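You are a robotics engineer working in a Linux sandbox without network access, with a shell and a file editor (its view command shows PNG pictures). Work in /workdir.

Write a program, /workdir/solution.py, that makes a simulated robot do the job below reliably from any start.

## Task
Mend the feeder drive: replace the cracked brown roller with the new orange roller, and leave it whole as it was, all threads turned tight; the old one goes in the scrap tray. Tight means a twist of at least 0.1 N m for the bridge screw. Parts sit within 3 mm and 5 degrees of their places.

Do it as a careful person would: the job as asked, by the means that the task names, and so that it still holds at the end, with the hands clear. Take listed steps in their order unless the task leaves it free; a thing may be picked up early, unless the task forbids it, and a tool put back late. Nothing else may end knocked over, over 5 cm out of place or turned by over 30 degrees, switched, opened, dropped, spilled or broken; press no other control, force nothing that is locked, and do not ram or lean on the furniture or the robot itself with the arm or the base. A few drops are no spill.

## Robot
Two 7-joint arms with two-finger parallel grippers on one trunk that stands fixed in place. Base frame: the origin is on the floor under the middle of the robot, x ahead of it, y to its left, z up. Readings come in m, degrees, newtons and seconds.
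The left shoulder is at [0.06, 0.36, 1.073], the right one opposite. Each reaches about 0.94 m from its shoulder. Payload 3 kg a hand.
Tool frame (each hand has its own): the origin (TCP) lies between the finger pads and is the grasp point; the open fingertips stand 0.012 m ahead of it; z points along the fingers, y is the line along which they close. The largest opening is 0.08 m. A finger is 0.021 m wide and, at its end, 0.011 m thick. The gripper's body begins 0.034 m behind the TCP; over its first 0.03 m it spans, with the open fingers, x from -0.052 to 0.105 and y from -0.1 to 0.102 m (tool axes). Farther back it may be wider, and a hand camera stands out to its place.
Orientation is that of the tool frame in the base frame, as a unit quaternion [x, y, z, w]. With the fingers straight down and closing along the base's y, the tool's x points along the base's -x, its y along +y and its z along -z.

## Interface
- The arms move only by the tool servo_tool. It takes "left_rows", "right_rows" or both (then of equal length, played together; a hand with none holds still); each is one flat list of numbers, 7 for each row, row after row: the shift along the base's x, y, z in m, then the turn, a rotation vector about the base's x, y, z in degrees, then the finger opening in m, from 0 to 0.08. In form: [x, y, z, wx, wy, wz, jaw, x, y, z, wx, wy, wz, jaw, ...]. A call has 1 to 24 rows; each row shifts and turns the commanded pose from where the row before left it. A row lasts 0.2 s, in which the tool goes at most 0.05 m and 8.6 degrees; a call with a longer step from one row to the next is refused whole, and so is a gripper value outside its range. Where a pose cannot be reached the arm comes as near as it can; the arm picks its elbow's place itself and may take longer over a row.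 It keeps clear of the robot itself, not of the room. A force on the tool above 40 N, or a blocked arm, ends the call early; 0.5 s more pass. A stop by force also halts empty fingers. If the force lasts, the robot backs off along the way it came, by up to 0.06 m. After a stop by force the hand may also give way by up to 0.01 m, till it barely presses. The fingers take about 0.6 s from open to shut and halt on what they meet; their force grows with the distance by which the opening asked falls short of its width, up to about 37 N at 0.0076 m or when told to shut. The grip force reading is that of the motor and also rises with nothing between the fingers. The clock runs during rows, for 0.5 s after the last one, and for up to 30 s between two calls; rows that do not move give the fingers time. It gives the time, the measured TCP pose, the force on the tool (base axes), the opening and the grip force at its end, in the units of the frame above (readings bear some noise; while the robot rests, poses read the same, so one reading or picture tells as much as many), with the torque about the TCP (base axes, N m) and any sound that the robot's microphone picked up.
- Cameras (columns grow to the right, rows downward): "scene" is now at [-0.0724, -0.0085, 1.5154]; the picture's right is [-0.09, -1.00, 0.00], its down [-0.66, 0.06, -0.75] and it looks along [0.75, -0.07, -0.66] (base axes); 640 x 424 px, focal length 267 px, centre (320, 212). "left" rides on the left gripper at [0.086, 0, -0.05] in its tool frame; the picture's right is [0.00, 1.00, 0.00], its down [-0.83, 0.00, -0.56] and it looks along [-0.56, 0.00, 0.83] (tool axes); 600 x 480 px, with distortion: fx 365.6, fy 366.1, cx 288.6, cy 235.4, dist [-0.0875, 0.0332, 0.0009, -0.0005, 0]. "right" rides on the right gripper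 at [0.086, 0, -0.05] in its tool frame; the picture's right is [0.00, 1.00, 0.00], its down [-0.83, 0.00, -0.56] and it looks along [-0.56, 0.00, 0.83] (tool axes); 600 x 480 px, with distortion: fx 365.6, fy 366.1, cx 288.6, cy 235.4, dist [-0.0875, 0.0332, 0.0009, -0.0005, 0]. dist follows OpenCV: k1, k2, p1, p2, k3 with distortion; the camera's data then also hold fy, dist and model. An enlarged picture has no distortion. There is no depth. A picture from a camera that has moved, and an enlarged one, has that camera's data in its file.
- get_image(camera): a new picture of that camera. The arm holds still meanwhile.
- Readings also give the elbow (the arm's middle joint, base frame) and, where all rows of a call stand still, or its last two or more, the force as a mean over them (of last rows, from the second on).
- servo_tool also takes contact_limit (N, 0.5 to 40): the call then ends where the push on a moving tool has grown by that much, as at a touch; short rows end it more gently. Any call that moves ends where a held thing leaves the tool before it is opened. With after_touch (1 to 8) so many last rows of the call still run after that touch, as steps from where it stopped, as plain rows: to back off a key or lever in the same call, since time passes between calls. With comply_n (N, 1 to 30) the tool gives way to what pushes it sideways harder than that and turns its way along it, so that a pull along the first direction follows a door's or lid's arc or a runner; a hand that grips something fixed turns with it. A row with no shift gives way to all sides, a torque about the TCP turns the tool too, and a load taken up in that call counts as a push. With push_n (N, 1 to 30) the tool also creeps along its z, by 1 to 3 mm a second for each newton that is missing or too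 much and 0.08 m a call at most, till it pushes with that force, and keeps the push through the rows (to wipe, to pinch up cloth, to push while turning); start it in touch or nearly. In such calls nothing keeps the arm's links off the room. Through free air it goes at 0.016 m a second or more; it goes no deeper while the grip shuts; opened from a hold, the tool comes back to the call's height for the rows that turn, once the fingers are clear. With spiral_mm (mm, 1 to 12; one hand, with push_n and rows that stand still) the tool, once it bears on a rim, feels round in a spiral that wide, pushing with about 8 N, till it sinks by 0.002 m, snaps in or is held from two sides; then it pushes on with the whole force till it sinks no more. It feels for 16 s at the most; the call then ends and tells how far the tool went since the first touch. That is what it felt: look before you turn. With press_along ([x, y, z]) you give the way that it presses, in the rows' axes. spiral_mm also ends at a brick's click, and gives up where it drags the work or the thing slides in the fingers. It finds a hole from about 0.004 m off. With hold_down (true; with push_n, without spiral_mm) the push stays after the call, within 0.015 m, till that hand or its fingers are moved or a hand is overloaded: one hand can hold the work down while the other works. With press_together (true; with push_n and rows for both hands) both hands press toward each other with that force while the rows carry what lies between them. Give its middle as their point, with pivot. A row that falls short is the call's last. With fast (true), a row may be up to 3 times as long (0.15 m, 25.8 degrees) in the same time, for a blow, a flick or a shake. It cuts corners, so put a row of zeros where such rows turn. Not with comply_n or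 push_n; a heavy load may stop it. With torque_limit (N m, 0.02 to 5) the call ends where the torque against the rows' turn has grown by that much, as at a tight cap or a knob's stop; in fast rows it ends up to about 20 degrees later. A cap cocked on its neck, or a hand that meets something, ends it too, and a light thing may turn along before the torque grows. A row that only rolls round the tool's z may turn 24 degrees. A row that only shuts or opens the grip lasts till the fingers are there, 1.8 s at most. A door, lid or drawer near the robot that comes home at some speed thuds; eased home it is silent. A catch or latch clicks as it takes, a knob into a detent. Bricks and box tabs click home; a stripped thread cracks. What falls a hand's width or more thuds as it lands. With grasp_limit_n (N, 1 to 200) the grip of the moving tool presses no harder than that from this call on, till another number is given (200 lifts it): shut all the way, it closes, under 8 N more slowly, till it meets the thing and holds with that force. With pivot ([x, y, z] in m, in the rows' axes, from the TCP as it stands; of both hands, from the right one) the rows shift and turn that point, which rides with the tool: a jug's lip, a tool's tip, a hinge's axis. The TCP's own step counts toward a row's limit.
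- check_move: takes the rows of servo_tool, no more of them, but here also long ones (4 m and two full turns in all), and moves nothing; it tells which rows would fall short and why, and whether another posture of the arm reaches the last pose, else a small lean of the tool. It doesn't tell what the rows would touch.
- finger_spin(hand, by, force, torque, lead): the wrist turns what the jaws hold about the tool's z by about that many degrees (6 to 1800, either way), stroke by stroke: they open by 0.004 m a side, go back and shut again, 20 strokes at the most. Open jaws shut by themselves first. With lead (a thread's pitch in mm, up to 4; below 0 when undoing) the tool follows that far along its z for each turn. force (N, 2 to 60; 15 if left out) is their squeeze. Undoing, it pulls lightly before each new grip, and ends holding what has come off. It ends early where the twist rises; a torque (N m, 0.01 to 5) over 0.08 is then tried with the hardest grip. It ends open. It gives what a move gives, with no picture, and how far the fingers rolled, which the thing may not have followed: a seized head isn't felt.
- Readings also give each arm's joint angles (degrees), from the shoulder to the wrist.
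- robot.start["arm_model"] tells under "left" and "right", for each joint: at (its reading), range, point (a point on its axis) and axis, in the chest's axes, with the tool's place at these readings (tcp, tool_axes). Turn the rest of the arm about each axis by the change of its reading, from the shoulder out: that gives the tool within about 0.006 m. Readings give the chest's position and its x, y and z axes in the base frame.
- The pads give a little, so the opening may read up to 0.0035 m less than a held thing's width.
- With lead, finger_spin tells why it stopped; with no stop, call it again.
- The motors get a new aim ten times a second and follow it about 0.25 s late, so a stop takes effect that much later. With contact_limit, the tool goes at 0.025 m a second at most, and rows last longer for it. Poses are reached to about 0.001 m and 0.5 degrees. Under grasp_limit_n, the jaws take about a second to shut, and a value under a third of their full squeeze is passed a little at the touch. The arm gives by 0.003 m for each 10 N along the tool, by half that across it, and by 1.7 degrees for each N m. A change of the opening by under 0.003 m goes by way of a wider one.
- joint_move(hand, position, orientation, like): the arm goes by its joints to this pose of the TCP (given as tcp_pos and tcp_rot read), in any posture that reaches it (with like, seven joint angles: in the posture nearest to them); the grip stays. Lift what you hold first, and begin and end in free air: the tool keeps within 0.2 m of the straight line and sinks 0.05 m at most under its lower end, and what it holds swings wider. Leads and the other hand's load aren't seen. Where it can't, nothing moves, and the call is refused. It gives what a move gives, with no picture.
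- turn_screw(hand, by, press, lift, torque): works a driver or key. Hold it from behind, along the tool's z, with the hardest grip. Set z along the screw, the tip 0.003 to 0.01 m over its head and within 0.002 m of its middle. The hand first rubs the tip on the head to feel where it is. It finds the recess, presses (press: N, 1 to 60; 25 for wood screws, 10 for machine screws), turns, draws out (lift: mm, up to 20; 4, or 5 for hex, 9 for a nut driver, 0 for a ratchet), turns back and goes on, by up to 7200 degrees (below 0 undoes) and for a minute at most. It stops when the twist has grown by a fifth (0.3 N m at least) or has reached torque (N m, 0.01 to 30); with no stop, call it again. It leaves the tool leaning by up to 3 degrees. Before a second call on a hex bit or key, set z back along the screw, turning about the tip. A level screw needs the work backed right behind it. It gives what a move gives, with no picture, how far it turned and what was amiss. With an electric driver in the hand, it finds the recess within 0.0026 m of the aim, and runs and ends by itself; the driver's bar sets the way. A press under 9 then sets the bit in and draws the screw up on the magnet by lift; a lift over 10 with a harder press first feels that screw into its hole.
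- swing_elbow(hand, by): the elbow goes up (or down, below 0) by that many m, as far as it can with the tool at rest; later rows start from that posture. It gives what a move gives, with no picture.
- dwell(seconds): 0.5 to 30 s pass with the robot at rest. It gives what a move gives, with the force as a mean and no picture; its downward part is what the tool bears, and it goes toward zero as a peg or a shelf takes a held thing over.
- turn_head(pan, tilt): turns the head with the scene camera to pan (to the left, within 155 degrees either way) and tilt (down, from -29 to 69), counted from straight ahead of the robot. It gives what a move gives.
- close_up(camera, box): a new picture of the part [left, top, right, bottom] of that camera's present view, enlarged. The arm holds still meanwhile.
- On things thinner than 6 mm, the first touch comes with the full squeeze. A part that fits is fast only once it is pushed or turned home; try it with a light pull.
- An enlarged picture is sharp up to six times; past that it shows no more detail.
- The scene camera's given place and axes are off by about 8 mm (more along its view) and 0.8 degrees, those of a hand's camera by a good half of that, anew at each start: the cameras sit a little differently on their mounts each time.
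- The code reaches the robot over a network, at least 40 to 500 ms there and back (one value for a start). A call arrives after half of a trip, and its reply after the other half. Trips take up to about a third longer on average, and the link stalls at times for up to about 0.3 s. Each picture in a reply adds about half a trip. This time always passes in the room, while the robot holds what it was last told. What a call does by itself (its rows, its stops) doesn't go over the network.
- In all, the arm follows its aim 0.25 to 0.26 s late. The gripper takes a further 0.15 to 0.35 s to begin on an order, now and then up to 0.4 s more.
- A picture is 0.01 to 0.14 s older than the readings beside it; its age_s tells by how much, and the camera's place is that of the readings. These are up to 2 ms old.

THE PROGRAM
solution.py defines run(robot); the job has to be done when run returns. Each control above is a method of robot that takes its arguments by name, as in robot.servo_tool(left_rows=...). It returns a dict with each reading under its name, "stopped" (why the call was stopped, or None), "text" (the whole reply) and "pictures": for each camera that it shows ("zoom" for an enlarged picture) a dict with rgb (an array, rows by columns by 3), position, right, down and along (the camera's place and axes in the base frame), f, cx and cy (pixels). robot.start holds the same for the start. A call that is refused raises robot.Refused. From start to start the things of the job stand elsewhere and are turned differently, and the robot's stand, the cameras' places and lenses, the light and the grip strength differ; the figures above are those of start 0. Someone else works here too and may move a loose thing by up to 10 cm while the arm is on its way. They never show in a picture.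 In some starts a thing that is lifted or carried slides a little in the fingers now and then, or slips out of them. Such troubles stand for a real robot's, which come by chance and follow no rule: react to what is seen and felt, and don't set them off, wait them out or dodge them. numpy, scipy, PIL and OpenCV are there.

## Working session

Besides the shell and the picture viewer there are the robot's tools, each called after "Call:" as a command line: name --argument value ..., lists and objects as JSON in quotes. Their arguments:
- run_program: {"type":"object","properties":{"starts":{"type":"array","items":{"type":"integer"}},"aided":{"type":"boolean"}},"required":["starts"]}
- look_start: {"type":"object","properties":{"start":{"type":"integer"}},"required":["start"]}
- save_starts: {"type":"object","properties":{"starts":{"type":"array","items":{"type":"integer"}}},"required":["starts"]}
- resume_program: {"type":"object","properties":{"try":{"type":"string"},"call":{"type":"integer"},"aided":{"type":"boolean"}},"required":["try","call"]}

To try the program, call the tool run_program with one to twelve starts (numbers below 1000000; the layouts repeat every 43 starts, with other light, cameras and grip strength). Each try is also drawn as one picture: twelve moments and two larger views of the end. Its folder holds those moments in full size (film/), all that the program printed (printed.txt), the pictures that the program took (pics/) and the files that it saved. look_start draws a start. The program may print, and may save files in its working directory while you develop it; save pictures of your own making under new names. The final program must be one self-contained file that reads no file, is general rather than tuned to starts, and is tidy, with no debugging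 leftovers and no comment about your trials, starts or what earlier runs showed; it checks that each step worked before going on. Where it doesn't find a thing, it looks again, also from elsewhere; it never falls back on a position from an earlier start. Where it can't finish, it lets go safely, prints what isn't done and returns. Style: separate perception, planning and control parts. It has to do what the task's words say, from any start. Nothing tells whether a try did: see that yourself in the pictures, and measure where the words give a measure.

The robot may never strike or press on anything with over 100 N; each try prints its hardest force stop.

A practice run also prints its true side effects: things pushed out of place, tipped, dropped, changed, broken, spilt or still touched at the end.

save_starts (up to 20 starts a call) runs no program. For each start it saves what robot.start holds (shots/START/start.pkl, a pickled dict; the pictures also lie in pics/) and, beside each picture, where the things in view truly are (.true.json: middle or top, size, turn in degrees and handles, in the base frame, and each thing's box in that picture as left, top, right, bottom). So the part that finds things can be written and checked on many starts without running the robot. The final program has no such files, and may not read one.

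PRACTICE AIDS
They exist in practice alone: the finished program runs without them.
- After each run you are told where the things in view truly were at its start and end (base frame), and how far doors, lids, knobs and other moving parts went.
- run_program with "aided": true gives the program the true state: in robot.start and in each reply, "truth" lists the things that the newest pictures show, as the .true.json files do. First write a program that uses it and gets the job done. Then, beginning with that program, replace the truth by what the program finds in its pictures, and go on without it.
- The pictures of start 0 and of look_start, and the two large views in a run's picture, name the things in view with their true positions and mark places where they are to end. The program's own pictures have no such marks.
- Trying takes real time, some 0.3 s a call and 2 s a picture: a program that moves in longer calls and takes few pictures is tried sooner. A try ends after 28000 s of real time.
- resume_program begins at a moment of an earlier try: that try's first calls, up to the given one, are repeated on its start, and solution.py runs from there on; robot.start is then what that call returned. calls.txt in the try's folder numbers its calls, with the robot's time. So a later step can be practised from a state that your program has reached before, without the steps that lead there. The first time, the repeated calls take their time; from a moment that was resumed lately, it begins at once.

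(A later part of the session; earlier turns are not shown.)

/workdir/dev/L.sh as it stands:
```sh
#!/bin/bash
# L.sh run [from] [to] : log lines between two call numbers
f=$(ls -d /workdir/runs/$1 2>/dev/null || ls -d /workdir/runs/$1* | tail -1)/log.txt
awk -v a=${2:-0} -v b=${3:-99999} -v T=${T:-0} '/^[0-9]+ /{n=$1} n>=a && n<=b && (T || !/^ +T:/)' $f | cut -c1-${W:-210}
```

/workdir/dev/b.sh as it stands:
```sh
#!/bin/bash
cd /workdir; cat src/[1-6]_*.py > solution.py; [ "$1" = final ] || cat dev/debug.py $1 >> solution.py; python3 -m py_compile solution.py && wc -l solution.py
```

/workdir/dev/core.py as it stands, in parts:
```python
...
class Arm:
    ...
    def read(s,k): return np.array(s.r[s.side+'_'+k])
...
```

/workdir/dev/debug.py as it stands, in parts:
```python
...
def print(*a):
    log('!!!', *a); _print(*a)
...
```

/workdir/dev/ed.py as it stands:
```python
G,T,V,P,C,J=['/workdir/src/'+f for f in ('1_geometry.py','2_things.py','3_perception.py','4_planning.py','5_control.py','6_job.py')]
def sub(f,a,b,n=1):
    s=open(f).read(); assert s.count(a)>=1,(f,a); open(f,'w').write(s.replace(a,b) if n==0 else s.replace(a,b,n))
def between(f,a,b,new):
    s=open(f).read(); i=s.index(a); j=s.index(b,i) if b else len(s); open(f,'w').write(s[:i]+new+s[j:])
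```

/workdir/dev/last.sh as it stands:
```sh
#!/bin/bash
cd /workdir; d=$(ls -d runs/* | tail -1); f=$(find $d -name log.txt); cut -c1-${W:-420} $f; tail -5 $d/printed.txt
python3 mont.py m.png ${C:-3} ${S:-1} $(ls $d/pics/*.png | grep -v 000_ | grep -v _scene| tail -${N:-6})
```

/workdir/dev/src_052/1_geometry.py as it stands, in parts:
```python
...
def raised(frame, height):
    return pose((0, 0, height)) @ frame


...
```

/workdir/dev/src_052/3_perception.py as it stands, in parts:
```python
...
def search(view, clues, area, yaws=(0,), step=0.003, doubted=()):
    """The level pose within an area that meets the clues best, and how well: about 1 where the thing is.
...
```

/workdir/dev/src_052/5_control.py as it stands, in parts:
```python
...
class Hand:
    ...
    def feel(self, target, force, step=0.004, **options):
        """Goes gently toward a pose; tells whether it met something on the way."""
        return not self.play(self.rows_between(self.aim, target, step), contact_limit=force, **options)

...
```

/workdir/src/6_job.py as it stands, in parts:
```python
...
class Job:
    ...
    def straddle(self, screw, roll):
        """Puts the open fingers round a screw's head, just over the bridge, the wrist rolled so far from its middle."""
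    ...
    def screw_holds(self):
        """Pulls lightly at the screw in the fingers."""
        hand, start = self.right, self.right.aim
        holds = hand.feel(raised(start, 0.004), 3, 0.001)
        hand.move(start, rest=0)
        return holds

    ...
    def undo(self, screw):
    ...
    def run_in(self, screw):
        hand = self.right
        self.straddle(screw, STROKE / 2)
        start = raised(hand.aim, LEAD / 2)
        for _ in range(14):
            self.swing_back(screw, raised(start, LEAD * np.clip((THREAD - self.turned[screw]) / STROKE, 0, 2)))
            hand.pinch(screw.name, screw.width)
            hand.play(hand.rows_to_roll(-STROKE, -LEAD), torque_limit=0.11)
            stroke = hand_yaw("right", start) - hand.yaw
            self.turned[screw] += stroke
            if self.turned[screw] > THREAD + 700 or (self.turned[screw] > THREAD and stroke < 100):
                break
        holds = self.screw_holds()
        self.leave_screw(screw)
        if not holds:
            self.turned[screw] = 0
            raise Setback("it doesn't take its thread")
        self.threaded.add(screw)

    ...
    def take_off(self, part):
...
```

Call:
run_program --starts '[1,3,6,9,11,15]' --aided true

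```text
start 1: the program ran to its end; ended at 338 s after 174 calls; force stops 0; side effects: none; picture: runs/053_start1/film.png
truly, at the start (base frame, m): feeder drive base middle [0.73, -0.023, 0.767], turned -139.0 degrees; tape sprocket middle [0.747, -0.008, 0.772], turned -139.0 degrees; new orange roller middle [0.701, -0.25, 0.749], turned -16.0 degrees; brass spacer middle [0.713, -0.038, 0.781], turned -139.0 degrees; steel bridge middle [0.73, -0.023, 0.797], turned -139.0 degrees; bridge screw middle [0.782, 0.023, 0.789], turned -139.0 degrees; bridge screw middle [0.677, -0.069, 0.789], turned -139.0 degrees; cracked brown roller middle [0.713, -0.038, 0.768], turned -139.0 degrees; scrap top [0.85, 0.3, 0.744], turned -90.0 degrees; cross screwdriver middle [0.832, -0.255, 0.846], turned -107.0 degrees; scrap tray middle [0.85, 0.3, 0.755], turned -90.0 degrees
truly, at the end (base frame, m): feeder drive base middle [0.705, -0.101, 0.767], turned -139.0 degrees; tape sprocket middle [0.722, -0.087, 0.772], turned -139.0 degrees; new orange roller middle [0.701, -0.25, 0.749], turned -16.0 degrees; brass spacer middle [0.688, -0.116, 0.781], turned -139.0 degrees; steel bridge middle [0.705, -0.101, 0.797], turned -139.0 degrees; bridge screw middle [0.758, -0.056, 0.789], turned -139.0 degrees; bridge screw middle [0.661, -0.2, 0.763], turned 134.0 degrees; cracked brown roller middle [0.688, -0.116, 0.768], turned -139.0 degrees; scrap top [0.85, 0.3, 0.744], turned -90.0 degrees
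Trying to take out the first screw: the screw doesn't lift
dropped screw 122
Trying to take out the first screw: the screw slipped (emulated)
Trying to take out the first screw: something is in the way of the screw
Trying to take out the first screw: something is in the way of the screw
Trying to take out the first screw: something is in the way of the screw
Not done: take out the first screw; take out the second screw; take off the bridge; take off the spacer; take off the cracked roller; put the cracked roller in the scrap tray; put on the new roller; put on the spacer; put on the bridge; put in the first screw; put in the second screw

start 3: the program ran to its end; ended at 1370 s after 534 calls; force stops 0; side effects: none; picture: runs/053_start3/film.png
truly, at the start (base frame, m): feeder drive base middle [0.696, 0.046, 0.767], turned -40.0 degrees; tape sprocket middle [0.679, 0.06, 0.772], turned -40.0 degrees; new orange roller middle [0.733, -0.215, 0.749], turned 180.0 degrees; brass spacer middle [0.713, 0.031, 0.781], turned -40.0 degrees; steel bridge middle [0.696, 0.046, 0.797], turned -40.0 degrees; bridge screw middle [0.643, 0.091, 0.789], turned -40.0 degrees; bridge screw middle [0.749, 0.0, 0.789], turned -40.0 degrees; cracked brown roller middle [0.713, 0.031, 0.768], turned -40.0 degrees; scrap top [0.8, 0.25, 0.744], turned -90.0 degrees; cross screwdriver middle [0.782, -0.306, 0.846], turned -107.0 degrees; scrap tray middle [0.8, 0.25, 0.755], turned -90.0 degrees
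truly, at the end (base frame, m): feeder drive base middle [0.697, 0.025, 0.767], turned -38.0 degrees; tape sprocket middle [0.679, 0.039, 0.772], turned -38.0 degrees; new orange roller middle [0.733, -0.215, 0.749], turned 180.0 degrees; steel bridge middle [0.697, 0.025, 0.797], turned -38.0 degrees; bridge screw middle [0.642, 0.068, 0.793], turned -21.0 degrees; bridge screw middle [0.764, -0.127, 0.746], turned 40.0 degrees; cracked brown roller middle [0.715, 0.011, 0.768], turned -38.0 degrees; scrap top [0.8, 0.25, 0.744], turned -90.0 degrees; cross screwdriver middle [0.782, -0.306, 0.846], turned -109.0 degrees
dropped screw 84
Trying to take out the first screw: the screw slipped (emulated)
Trying to take out the first screw: can't find the screw
dropped screw 200
Trying to take out the second screw: the screw slipped (emulated)
Trying to take out the second screw: can't find the screw
Trying to take out the second screw: can't find the screw
Trying to take out the second screw: can't find the screw
Trying to take out the second screw: the left hand can't get where it should
Not done: take out the second screw; take off the bridge; take off the spacer; take off the cracked roller; put the cracked roller in the scrap tray; put on the new roller; put on the spacer; put on the bridge; put in the first screw; put in the second screw

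start 6: the program ran to its end; ended at 1044 s after 396 calls; force stops 0; side effects: none; picture: runs/053_start6/film.png
truly, at the start (base frame, m): feeder drive base middle [0.735, -0.167, 0.767], turned -45.0 degrees; tape sprocket middle [0.719, -0.151, 0.772], turned -45.0 degrees; new orange roller middle [0.646, -0.349, 0.749], turned 78.0 degrees; brass spacer middle [0.751, -0.183, 0.781], turned -45.0 degrees; steel bridge middle [0.735, -0.167, 0.797], turned -45.0 degrees; bridge screw middle [0.685, -0.118, 0.789], turned -45.0 degrees; bridge screw middle [0.785, -0.216, 0.789], turned -45.0 degrees; cracked brown roller middle [0.751, -0.183, 0.768], turned -45.0 degrees; scrap top [0.85, 0.2, 0.744], turned -90.0 degrees; cross screwdriver middle [0.832, -0.356, 0.846], turned -107.0 degrees; scrap tray middle [0.85, 0.2, 0.755], turned -90.0 degrees
truly, at the end (base frame, m): feeder drive base middle [0.735, -0.167, 0.767], turned -45.0 degrees; tape sprocket middle [0.719, -0.151, 0.772], turned -45.0 degrees; new orange roller middle [0.646, -0.349, 0.749], turned 78.0 degrees; brass spacer middle [0.751, -0.183, 0.781], turned -45.0 degrees; steel bridge middle [0.735, -0.167, 0.797], turned -45.0 degrees; bridge screw middle [0.686, -0.118, 0.789], turned -45.0 degrees; bridge screw middle [0.794, -0.215, 0.796], turned 37.0 degrees; cracked brown roller middle [0.751, -0.183, 0.768], turned -45.0 degrees; scrap top [0.85, 0.2, 0.744], turned -90.0 degrees
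dropped screw 58
Trying to take out the first screw: the screw slipped (emulated)
Trying to take out the first screw: can't find the screw
Trying to take out the first screw: can't find the screw
Trying to take out the first screw: can't find the screw
Trying to take out the first screw: can't find the screw
Not done: take out the first screw; take out the second screw; take off the bridge; take off the spacer; take off the cracked roller; put the cracked roller in the scrap tray; put on the new roller; put on the spacer; put on the bridge; put in the first screw; put in the second screw

start 9: the program ran to its end; ended at 1048 s after 449 calls; force stops 0; side effects: none; picture: runs/053_start9/film.png
truly, at the start (base frame, m): feeder drive base middle [0.726, -0.065, 0.767], turned -87.0 degrees; tape sprocket middle [0.725, -0.043, 0.772], turned -87.0 degrees; new orange roller middle [0.656, -0.273, 0.749], turned 142.0 degrees; brass spacer middle [0.727, -0.088, 0.781], turned -87.0 degrees; steel bridge middle [0.726, -0.065, 0.797], turned -87.0 degrees; bridge screw middle [0.722, 0.005, 0.789], turned -87.0 degrees; bridge screw middle [0.73, -0.135, 0.789], turned -87.0 degrees; cracked brown roller middle [0.727, -0.088, 0.768], turned -87.0 degrees; scrap top [0.85, 0.2, 0.744], turned -90.0 degrees; cross screwdriver middle [0.832, -0.355, 0.846], turned -107.0 degrees; scrap tray middle [0.85, 0.2, 0.755], turned -90.0 degrees
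truly, at the end (base frame, m): feeder drive base middle [0.724, -0.065, 0.767], turned -87.0 degrees; tape sprocket middle [0.723, -0.043, 0.772], turned -87.0 degrees; new orange roller middle [0.656, -0.273, 0.749], turned 142.0 degrees; brass spacer middle [0.726, -0.087, 0.781], turned -87.0 degrees; steel bridge middle [0.724, -0.065, 0.797], turned -87.0 degrees; bridge screw middle [0.719, -0.033, 0.798], turned -82.0 degrees; bridge screw middle [0.722, -0.226, 0.746], turned -32.0 degrees; cracked brown roller middle [0.726, -0.087, 0.768], turned -87.0 degrees; scrap top [0.85, 0.2, 0.744], turned -90.0 degrees; cross screwdriver middle [0.832, -0.355, 0.846], turned -107.0 degrees
dropped screw 59
Trying to take out the first screw: the screw slipped (emulated)
Trying to take out the first screw: the fingers missed the screw
dropped screw 227
Trying to take out the second screw: the screw slipped (emulated)
Trying to take out the second screw: can't find the screw
Trying to take out the second screw: the fingers missed the screw
Trying to take out the second screw: can't find the screw
Trying to take out the second screw: can't find the screw
Not done: take out the second screw; take off the bridge; take off the spacer; take off the cracked roller; put the cracked roller in the scrap tray; put on the new roller; put on the spacer; put on the bridge; put in the first screw; put in the second screw

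start 11: the program ran to its end; ended at 745 s after 318 calls; force stops 1, the hardest at 40 N; side effects: none; picture: runs/053_start11/film.png
truly, at the start (base frame, m): feeder drive base middle [0.657, -0.064, 0.767], turned -105.0 degrees; tape sprocket middle [0.663, -0.042, 0.772], turned -105.0 degrees; new orange roller middle [0.612, -0.413, 0.749], turned -107.0 degrees; steel bridge middle [0.657, -0.064, 0.797], turned -105.0 degrees; bridge screw middle [0.675, 0.004, 0.789], turned -105.0 degrees; bridge screw middle [0.64, -0.131, 0.789], turned -105.0 degrees; cracked brown roller middle [0.652, -0.085, 0.768], turned -105.0 degrees; scrap top [0.8, 0.15, 0.744], turned -90.0 degrees; scrap tray middle [0.8, 0.15, 0.755], turned -90.0 degrees; cross screwdriver middle [0.782, -0.405, 0.846], turned -107.0 degrees
truly, at the end (base frame, m): feeder drive base middle [0.657, -0.063, 0.767], turned -105.0 degrees; tape sprocket middle [0.662, -0.04, 0.772], turned -105.0 degrees; new orange roller middle [0.612, -0.413, 0.749], turned -107.0 degrees; brass spacer middle [0.651, -0.084, 0.781], turned -105.0 degrees; steel bridge middle [0.657, -0.063, 0.797], turned -105.0 degrees; bridge screw middle [0.675, 0.005, 0.789], turned -105.0 degrees; bridge screw middle [0.677, -0.178, 0.761], turned -9.0 degrees; cracked brown roller middle [0.651, -0.084, 0.768], turned -105.0 degrees; scrap top [0.8, 0.15, 0.744], turned -90.0 degrees; cross screwdriver middle [0.782, -0.405, 0.846], turned -107.0 degrees
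Trying to take out the first screw: the screw doesn't lift
Trying to take out the first screw: the screw doesn't lift
dropped screw 147
Trying to take out the first screw: the screw slipped (emulated)
Trying to take out the first screw: can't find the screw
Trying to take out the first screw: can't find the screw
Not done: take out the first screw; take out the second screw; take off the bridge; take off the spacer; take off the cracked roller; put the cracked roller in the scrap tray; put on the new roller; put on the spacer; put on the bridge; put in the first screw; put in the second screw

start 15: the program ran to its end; ended at 808 s after 336 calls; force stops 0; side effects: none; picture: runs/053_start15/film.png
truly, at the start (base frame, m): feeder drive base middle [0.797, -0.076, 0.767], turned -121.0 degrees; tape sprocket middle [0.809, -0.057, 0.772], turned -121.0 degrees; new orange roller middle [0.712, -0.273, 0.749], turned 65.0 degrees; brass spacer middle [0.785, -0.095, 0.781], turned -121.0 degrees; steel bridge middle [0.797, -0.076, 0.797], turned -121.0 degrees; bridge screw middle [0.833, -0.016, 0.789], turned -121.0 degrees; bridge screw middle [0.76, -0.136, 0.789], turned -121.0 degrees; cracked brown roller middle [0.785, -0.095, 0.768], turned -121.0 degrees; scrap top [0.85, 0.2, 0.744], turned -90.0 degrees; cross screwdriver middle [0.832, -0.355, 0.846], turned -107.0 degrees; scrap tray middle [0.85, 0.2, 0.755], turned -90.0 degrees
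truly, at the end (base frame, m): feeder drive base middle [0.717, -0.117, 0.767], turned -122.0 degrees; tape sprocket middle [0.729, -0.098, 0.772], turned -122.0 degrees; new orange roller middle [0.712, -0.273, 0.749], turned 65.0 degrees; brass spacer middle [0.705, -0.137, 0.781], turned -122.0 degrees; steel bridge middle [0.717, -0.117, 0.797], turned -121.0 degrees; bridge screw middle [0.753, -0.058, 0.789], turned -121.0 degrees; bridge screw middle [0.677, -0.185, 0.796], turned -178.0 degrees; cracked brown roller middle [0.705, -0.137, 0.768], turned -121.0 degrees; scrap top [0.85, 0.2, 0.744], turned -90.0 degrees; scrap tray middle [0.85, 0.2, 0.755], turned -90.0 degrees; cross screwdriver middle [0.832, -0.355, 0.846], turned -107.0 degrees; leaflet middle [1.065, -0.051, 0.873], turned -79.0 degrees
dropped screw 78
Trying to take out the first screw: the screw slipped (emulated)
Trying to take out the first screw: can't find the screw
Trying to take out the first screw: can't find the screw
Trying to take out the first screw: the right hand can't get where it should
Trying to take out the first screw: the right hand can't get where it should
While leaving: the right hand can't get where it should
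Not done: take out the first screw; take out the second screw; take off the bridge; take off the spacer; take off the cracked roller; put the cracked roller in the scrap tray; put on the new roller; put on the spacer; put on the bridge; put in the first screw; put in the second screw
```

```bash
cd /workdir; grep -H "slipped out" runs/*/printed.txt | sed 's/runs\///; s/\/printed.txt//' | cut -c1-150; for s in 1 11; do W=150 dev/L.sh 053_start$s | grep -B12 "!!!.*doesn't lift" | head -13 | cut -d' ' -f1,3- | grep -v "^     "; done
```

```text
037_start8:Trying to tighten: the screwdriver slipped out of the fingers
039_start10:Trying to put on the bridge: the bridge slipped out of the fingers
039_start13:Trying to undo the screws and take off the bridge: the bridge slipped out of the fingers
039_start8:Trying to put on the bridge: the bridge slipped out of the fingers
041_start8:Trying to put the cracked roller in the scrap tray: the cracked roller slipped out of the fingers
044_start10:Trying to put on the bridge: the bridge slipped out of the fingers
68 undo.leave_screw.move t144 [ 652.6 -145.6  838.2] y190/0.4 F [0.3, 0.0, 0.8] Mz 0.01 g 0.0187 
69 undo.leave_screw.roll t147 [ 652.3 -145.8  837.8] y-49/0.4 F [0.1, -0.2, -0.6] Mz 0.02 g 0.0187 
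70 take_off.sight_drive.travel t149 [ 653.  -145.1  855.3] y-49/0.4 F [-0.1, -0.5, -0.2] Mz -0.02 g 0.0187 
71 right take_out.take_off.sight_drive
72 take_out.take_off.move t150 [ 652.  -146.4  835.1] y-49/0.1 F [1.3, -0.8, 0.2] Mz 0.0 g 0.0187 
73 take_out.take_off.feel t153 [ 651.  -146.7  804.5] y-49/0.1 F [0.9, -0.2, 0.1] Mz 0.01 g 0.0187 
74 take_out.take_off.grip t154 [ 651.1 -146.6  804.5] y-49/0.1 F [0.6, 0.3, -0.1] Mz -0.03 g 0.0097 
75 take_out.take_off.feel t156 [ 651.1 -146.6  805. ] y-49/0.1 F [0.0, -0.3, -0.4] Mz 0.02 g 0.0097 stopped in row 2 (right hand): touch
!!! to take out the first screw: the screw doesn't lift
47 undo.screw_holds.move t114 [ 637.7 -130.3  808.3] y196/0.4 F [-2.6, -1.1, 0.0] Mz 0.01 g 0.0096 
48 undo.leave_screw.grip t115 [ 637.9 -130.2  808.5] y196/0.4 F [0.0, 0.9, 1.0] Mz 0.03 g 0.0187 
49 undo.leave_screw.move t116 [ 639.  -128.7  839.1] y196/0.4 F [0.6, -0.8, 0.0] Mz -0.03 g 0.0187 
50 undo.leave_screw.roll t119 [ 638.  -129.6  838.1] y-15/0.3 F [-0.6, 0.0, -0.4] Mz 0.0 g 0.0187 
51 take_off.sight_drive.travel t120 [ 638.6 -132.   855.1] y-14/0.3 F [0.0, 0.6, -1.0] Mz 0.01 g 0.0187 
52 right take_out.take_off.sight_drive
53 take_out.take_off.move t122 [ 638.8 -129.7  836.7] y-16/0.3 F [0.2, 0.7, 0.4] Mz 0.01 g 0.0187 
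54 take_out.take_off.feel t125 [ 638.4 -128.5  805. ] y-16/0.3 F [0.3, 0.3, -0.1] Mz 0.02 g 0.0187 
55 take_out.take_off.grip t127 [ 637.6 -130.6  805.8] y-16/0.4 F [-0.5, -2.3, -0.8] Mz -0.02 g 0.0096 
56 take_out.take_off.feel t128 [ 637.7 -130.2  806.1] y-16/0.3 F [-0.1, 0.5, -0.2] Mz 0.03 g 0.0096 stopped in row 2 (right hand): touch
!!! to take out the first screw: the screw doesn't lift
```

```bash
cd /workdir; for s in 1 11; do T=1 W=3000 dev/L.sh 053_start$s 25 150 | python3 -c "
import sys,re
for l in sys.stdin:
    l=l.rstrip()
    if l.strip().startswith('T:'):
        s=re.findall(r'screwb \[(\S+), (\S+), (\S+)\] (\S+)/(\d+)',l); print('   T',s[-1:] )
    elif re.search('screw_holds.feel|undo.roll|take_off.feel|straddle.feel|!!!',l): print(re.sub(r' t\d+ \[ *\S+ +\S+',' [',l)[:120])
" | head -42; echo; done
```

```text
   T [('653', '-148', '789', '-139.0', '0')]
   T [('653', '-148', '789', '-139.0', '0')]
35 r undo.straddle.feel [  803.4] y-55/0.2 F [0.1, 0.4, -1.2] Mz 0.02 g 0.0194 stopped in row 9 (right hand): touch
38 r take_out.undo.roll [  805.9] y189/0.3 F [1.5, 1.2, -0.4] Mz -0.04 g 0.0098
42 r take_out.undo.roll [  807.5] y189/0.3 F [-5.0, 0.2, 0.0] Mz 0.02 g 0.009
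46 r take_out.undo.roll [  806.9] y190/0.3 F [-3.7, 1.4, -2.9] Mz -0.01 g 0.0091
50 r take_out.undo.roll [  808.7] y190/0.3 F [-3.1, 1.9, -1.5] Mz 0.0 g 0.0098
54 r take_out.undo.roll [  808.3] y190/0.1 F [-5.5, 1.0, -1.4] Mz -0.01 g 0.0092
58 r take_out.undo.roll [  808.8] y190/0.5 F [0.0, -1.8, 0.5] Mz 0.0 g 0.0092
59 r undo.screw_holds.feel [  808.8] y189/0.3 F [0.1, -0.3, -0.5] Mz 0.02 g 0.0092 stopped in row 3 (right hand): touch
64 r take_out.undo.roll [  806.8] y190/0.3 F [-2.4, 0.4, 1.0] Mz 0.03 g 0.0097
65 r undo.screw_holds.feel [  811.7] y190/0.4 F [-0.8, 0.3, 0.2] Mz 0.02 g 0.0097
   T [('652', '-146', '793', '97.0', '0')]
73 r take_out.take_off.feel [  804.5] y-49/0.1 F [0.9, -0.2, 0.1] Mz 0.01 g 0.0187
75 r take_out.take_off.feel [  805. ] y-49/0.1 F [0.0, -0.3, -0.4] Mz 0.02 g 0.0097 stopped in row 2 (right hand): touch
!!! Trying to take out the first screw: the screw doesn't lift
   T [('652', '-146', '793', '97.0', '0')]
85 r undo.straddle.feel [  804.3] y-54/0.2 F [-0.2, -0.3, 0.2] Mz 0.0 g 0.02 stopped in row 11 (right hand): touch
88 r take_out.undo.roll [  806.7] y190/0.3 F [1.5, 3.8, -0.9] Mz 0.0 g 0.0099
92 r take_out.undo.roll [  806. ] y190/0.2 F [1.2, -0.5, -0.1] Mz -0.02 g 0.0099
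96 r take_out.undo.roll [  809.3] y190/0.1 F [0.5, 0.3, -0.1] Mz 0.01 g 0.0095
100 r take_out.undo.roll [  808.9] y190/0.2 F [-0.3, 2.1, -0.3] Mz -0.01 g 0.0096
104 r take_out.undo.roll [  809.6] y190/0.2 F [1.1, -0.2, -0.2] Mz 0.0 g 0.0097
108 r take_out.undo.roll [  809.6] y190/0.0 F [0.1, 0.5, -0.3] Mz -0.01 g 0.0092
109 r undo.screw_holds.feel [  813.6] y190/0.0 F [0.4, 0.6, 0.1] Mz 0.01 g 0.0092
   T [('651', '-147', '793', '126.0', '0')]
117 r take_out.take_off.feel [  803.9] y-50/0.1 F [-0.1, 0.4, 1.6] Mz -0.01 g 0.0192
119 r take_out.take_off.feel [  807.9] y-50/0.1 F [0.8, -1.3, -0.5] Mz -0.02 g 0.0095
120 r take_out.take_off.feel [  816. ] y-50/0.1 F [-0.7, 0.2, 0.5] Mz 0.01 g 0.0095
!!! dropped screw 122
!!! Trying to take out the first screw: the screw slipped (emulated)
   T [('661', '-200', '763', '134.0', '0')]
   T [('661', '-200', '763', '134.0', '0')]
   T [('661', '-200', '763', '134.0', '0')]
   T [('661', '-200', '763', '134.0', '0')]
   T [('661', '-200', '763', '134.0', '0')]
   T [('661', '-200', '763', '134.0', '0')]
   T [('661', '-200', '763', '134.0', '0')]
   T [('661', '-200', '763', '134.0', '0')]
   T [('661', '-200', '763', '134.0', '0')]
   T [('661', '-200', '763', '134.0', '0')]
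!!! Trying to take out the first screw: something is in the way of the screw

25 r take_out.undo.roll [  806. ] y196/0.4 F [-1.3, 0.3, -1.2] Mz -0.01 g 0.0092
29 r take_out.undo.roll [  805.8] y196/0.6 F [-6.2, -3.0, 0.8] Mz -0.01 g 0.0097
33 r take_out.undo.roll [  808. ] y196/0.0 F [-2.6, -0.9, -0.9] Mz -0.02 g 0.0092
37 r take_out.undo.roll [  807. ] y196/0.4 F [-1.3, -3.0, -2.1] Mz -0.03 g 0.0094
41 r take_out.undo.roll [  808. ] y196/0.4 F [-5.7, -3.1, -0.2] Mz 0.02 g 0.0093
45 r take_out.undo.roll [  809.5] y196/0.2 F [-0.6, -0.2, 0.1] Mz -0.01 g 0.0096
46 r undo.screw_holds.feel [  812.8] y196/0.2 F [-0.9, -0.1, -0.5] Mz -0.01 g 0.0096
   T [('638', '-130', '793', '-91.0', '0')]
54 r take_out.take_off.feel [  805. ] y-16/0.3 F [0.3, 0.3, -0.1] Mz 0.02 g 0.0187
56 r take_out.take_off.feel [  806.1] y-16/0.3 F [-0.1, 0.5, -0.2] Mz 0.03 g 0.0096 stopped in row 2 (right hand): touch
!!! Trying to take out the first screw: the screw doesn't lift
   T [('638', '-130', '793', '-89.0', '0')]
66 r undo.straddle.feel [  803.6] y-48/0.1 F [0.7, -0.2, -0.4] Mz 0.0 g 0.0195 stopped in row 10 (right hand): touch
69 r take_out.undo.roll [  805.3] y196/0.1 F [-1.0, -1.1, 0.3] Mz 0.03 g 0.01
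73 r take_out.undo.roll [  807.4] y197/0.3 F [0.8, -0.1, -0.5] Mz -0.01 g 0.0099
77 r take_out.undo.roll [  809.2] y197/0.1 F [-1.8, -1.3, -0.2] Mz -0.02 g 0.0096
81 r take_out.undo.roll [  809.4] y196/0.1 F [0.7, 0.1, 0.2] Mz -0.03 g 0.0098
85 r take_out.undo.roll [  809.4] y196/0.0 F [-0.2, 0.1, -0.2] Mz 0.0 g 0.0098
89 r take_out.undo.roll [  810.6] y197/0.1 F [-0.6, 0.3, 0.6] Mz -0.03 g 0.0097
90 r undo.screw_holds.feel [  812.2] y196/0.2 F [0.0, 0.1, 0.0] Mz 0.01 g 0.0097
   T [('638', '-129', '793', '-49.0', '0')]
98 r take_out.take_off.feel [  804.9] y-16/0.2 F [0.0, -1.0, -0.2] Mz 0.01 g 0.0183 stopped in row 8 (right hand): touch
100 r take_out.take_off.feel [  804.4] y-16/0.2 F [1.1, -0.2, -0.1] Mz 0.0 g 0.0094 stopped in row 2 (right hand): touch
!!! Trying to take out the first screw: the screw doesn't lift
   T [('638', '-129', '793', '-49.0', '0')]
110 r undo.straddle.feel [  803.5] y-46/0.3 F [0.1, -0.1, 0.9] Mz 0.01 g 0.0196 stopped in row 10 (right hand): touch
113 r take_out.undo.roll [  807.8] y199/0.2 F [-0.9, 0.1, 0.1] Mz 0.01 g 0.0098
117 r take_out.undo.roll [  808.2] y199/0.2 F [-4.9, 0.3, 0.1] Mz -0.04 g 0.0093
121 r take_out.undo.roll [  808.3] y199/0.3 F [0.1, -0.2, 0.3] Mz 0.03 g 0.0099
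125 r take_out.undo.roll [  809.1] y199/0.4 F [0.6, -1.2, 0.4] Mz 0.03 g 0.0097
129 r take_out.undo.roll [  810. ] y198/0.3 F [-1.9, 1.6, 0.5] Mz -0.03 g 0.0091
133 r take_out.undo.roll [  809.8] y198/0.3 F [-0.1, 0.4, -0.5] Mz -0.02 g 0.0098
134 r undo.screw_holds.feel [  814.4] y198/0.1 F [0.3, 0.0, 0.0] Mz 0.0 g 0.0097
   T [('639', '-129', '793', '-29.0', '0')]
142 r take_out.take_off.feel [   803.9] y-15/0.2 F [-0.8, 0.6, 1.0] Mz 0.02 g 0.0188
144 r take_out.take_off.feel [  805.3] y-15/0.5 F [0.3, 0.7, -0.5] Mz -0.01 g 0.0098
145 r take_out.take_off.feel [  814.7] y-15/0.5 F [-0.1, 0.2, 0.2] Mz 0.0 g 0.0097
!!! dropped screw 147
!!! Trying to take out the first screw: the screw slipped (emulated)
```

```bash
cd /workdir; grep -H "doesn't lift\|take its thread\|come out" runs/0[345]*/printed.txt | sed 's/runs\///; s/\/printed.txt//' | cut -c1-110; grep -n -A8 "def screw_holds" dev/src_044/6_job.py runs/046_start0/solution.py | cut -d- -f3- | cut -c1-130; grep -n -A14 "def undo" runs/046_start0/solution.py
```

```text
038_start0:Trying to run in the screws: a screw doesn't take its thread
038_start0:Trying to run in the screws: a screw doesn't take its thread
038_start3:Trying to run in the screws: a screw doesn't take its thread
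038_start9:Trying to run in the screws: a screw doesn't take its thread
046_start0:Trying to put in the first screw: it doesn't take its thread
046_start0:Trying to put in the second screw: it doesn't take its thread
053_start1:Trying to take out the first screw: the screw doesn't lift
053_start11:Trying to take out the first screw: the screw doesn't lift
053_start11:Trying to take out the first screw: the screw doesn't lift
dev/src_044/6_job.py:205:    def screw_holds(self):
        """Pulls lightly at the screw in the fingers."""
        hand = self.right
        hand.play([hand.row()] * 3)
        resting = hand.reading("wrist_force")[2]
        hand.move(raised(hand.aim, 0.002), rest=4)
        pull = resting - hand.reading("wrist_force")[2]
        hand.move(raised(hand.aim, -0.002), rest=0)
        return pull > 2.5

runs/046_start0/solution.py:1275:    def screw_holds(self):
        """Pulls lightly at the screw in the fingers."""
        hand = self.right
        hand.play([hand.row()] * 3)
        resting = hand.reading("wrist_force")[2]
        hand.move(raised(hand.aim, 0.002), rest=4)
        pull = resting - hand.reading("wrist_force")[2]
        hand.move(raised(hand.aim, -0.002), rest=0)
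        return pull > 2.5
1298:    def undo(self, screw):
1299-        hand = self.right
1300-        self.straddle(screw, -STROKE / 2)
1301-        start = hand.aim
1302-        for strokes in range(1, 11):
1303-            hand.pinch(screw.name, screw.width)
1304-            hand.roll(STROKE, LEAD)
1305-            if strokes >= 6 and not self.screw_holds():
1306-                self.threaded.discard(screw)
1307-                return self.leave_screw(screw)
1308-            self.swing_back(screw, start)
1309-        raise Setback("it doesn't come out")
1310-
1311-    def run_in(self, screw):
1312-        hand, turned = self.right, 0
```

```bash
cd /workdir; cat > /tmp/p.py <<'E'
exec(open('dev/ed.py').read())
sub(J,'def screw_holds(self):','def screw_holds(self, lift):')
sub(J,'holds = hand.feel(raised(start, 0.004), 3, 0.001)','holds = hand.feel(raised(start, lift), 3, 0.001)')
sub(J,'not self.screw_holds():','not self.screw_holds(0.002):')
sub(J,'holds = self.screw_holds()','holds = self.screw_holds(0.004)')
E
python3 /tmp/p.py; dev/b.sh; cat dev/S.py
```

```text
1766 solution.py
# summary of a run
import sys,glob,re
for d in sorted(glob.glob('/workdir/runs/%s*'%sys.argv[1]),key=lambda d:int(d.split('start')[1])):
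    L=open(d+'/log.txt').read().split('\n'); n=0; out=[]
    for l in L:
        m=re.match(r'(\d+) ',l)
        if m: n=int(m.group(1))
        if l.startswith('!!!') and 'mended' not in l: out.append('%d:%s'%(n,l[4:].replace('Trying to ','')))
        if '40 N' in l: out.append('%d:40N'%n)
    print(d.split('_')[-1],*out,sep='\n   ' if len(out)>1 else ' ')
```

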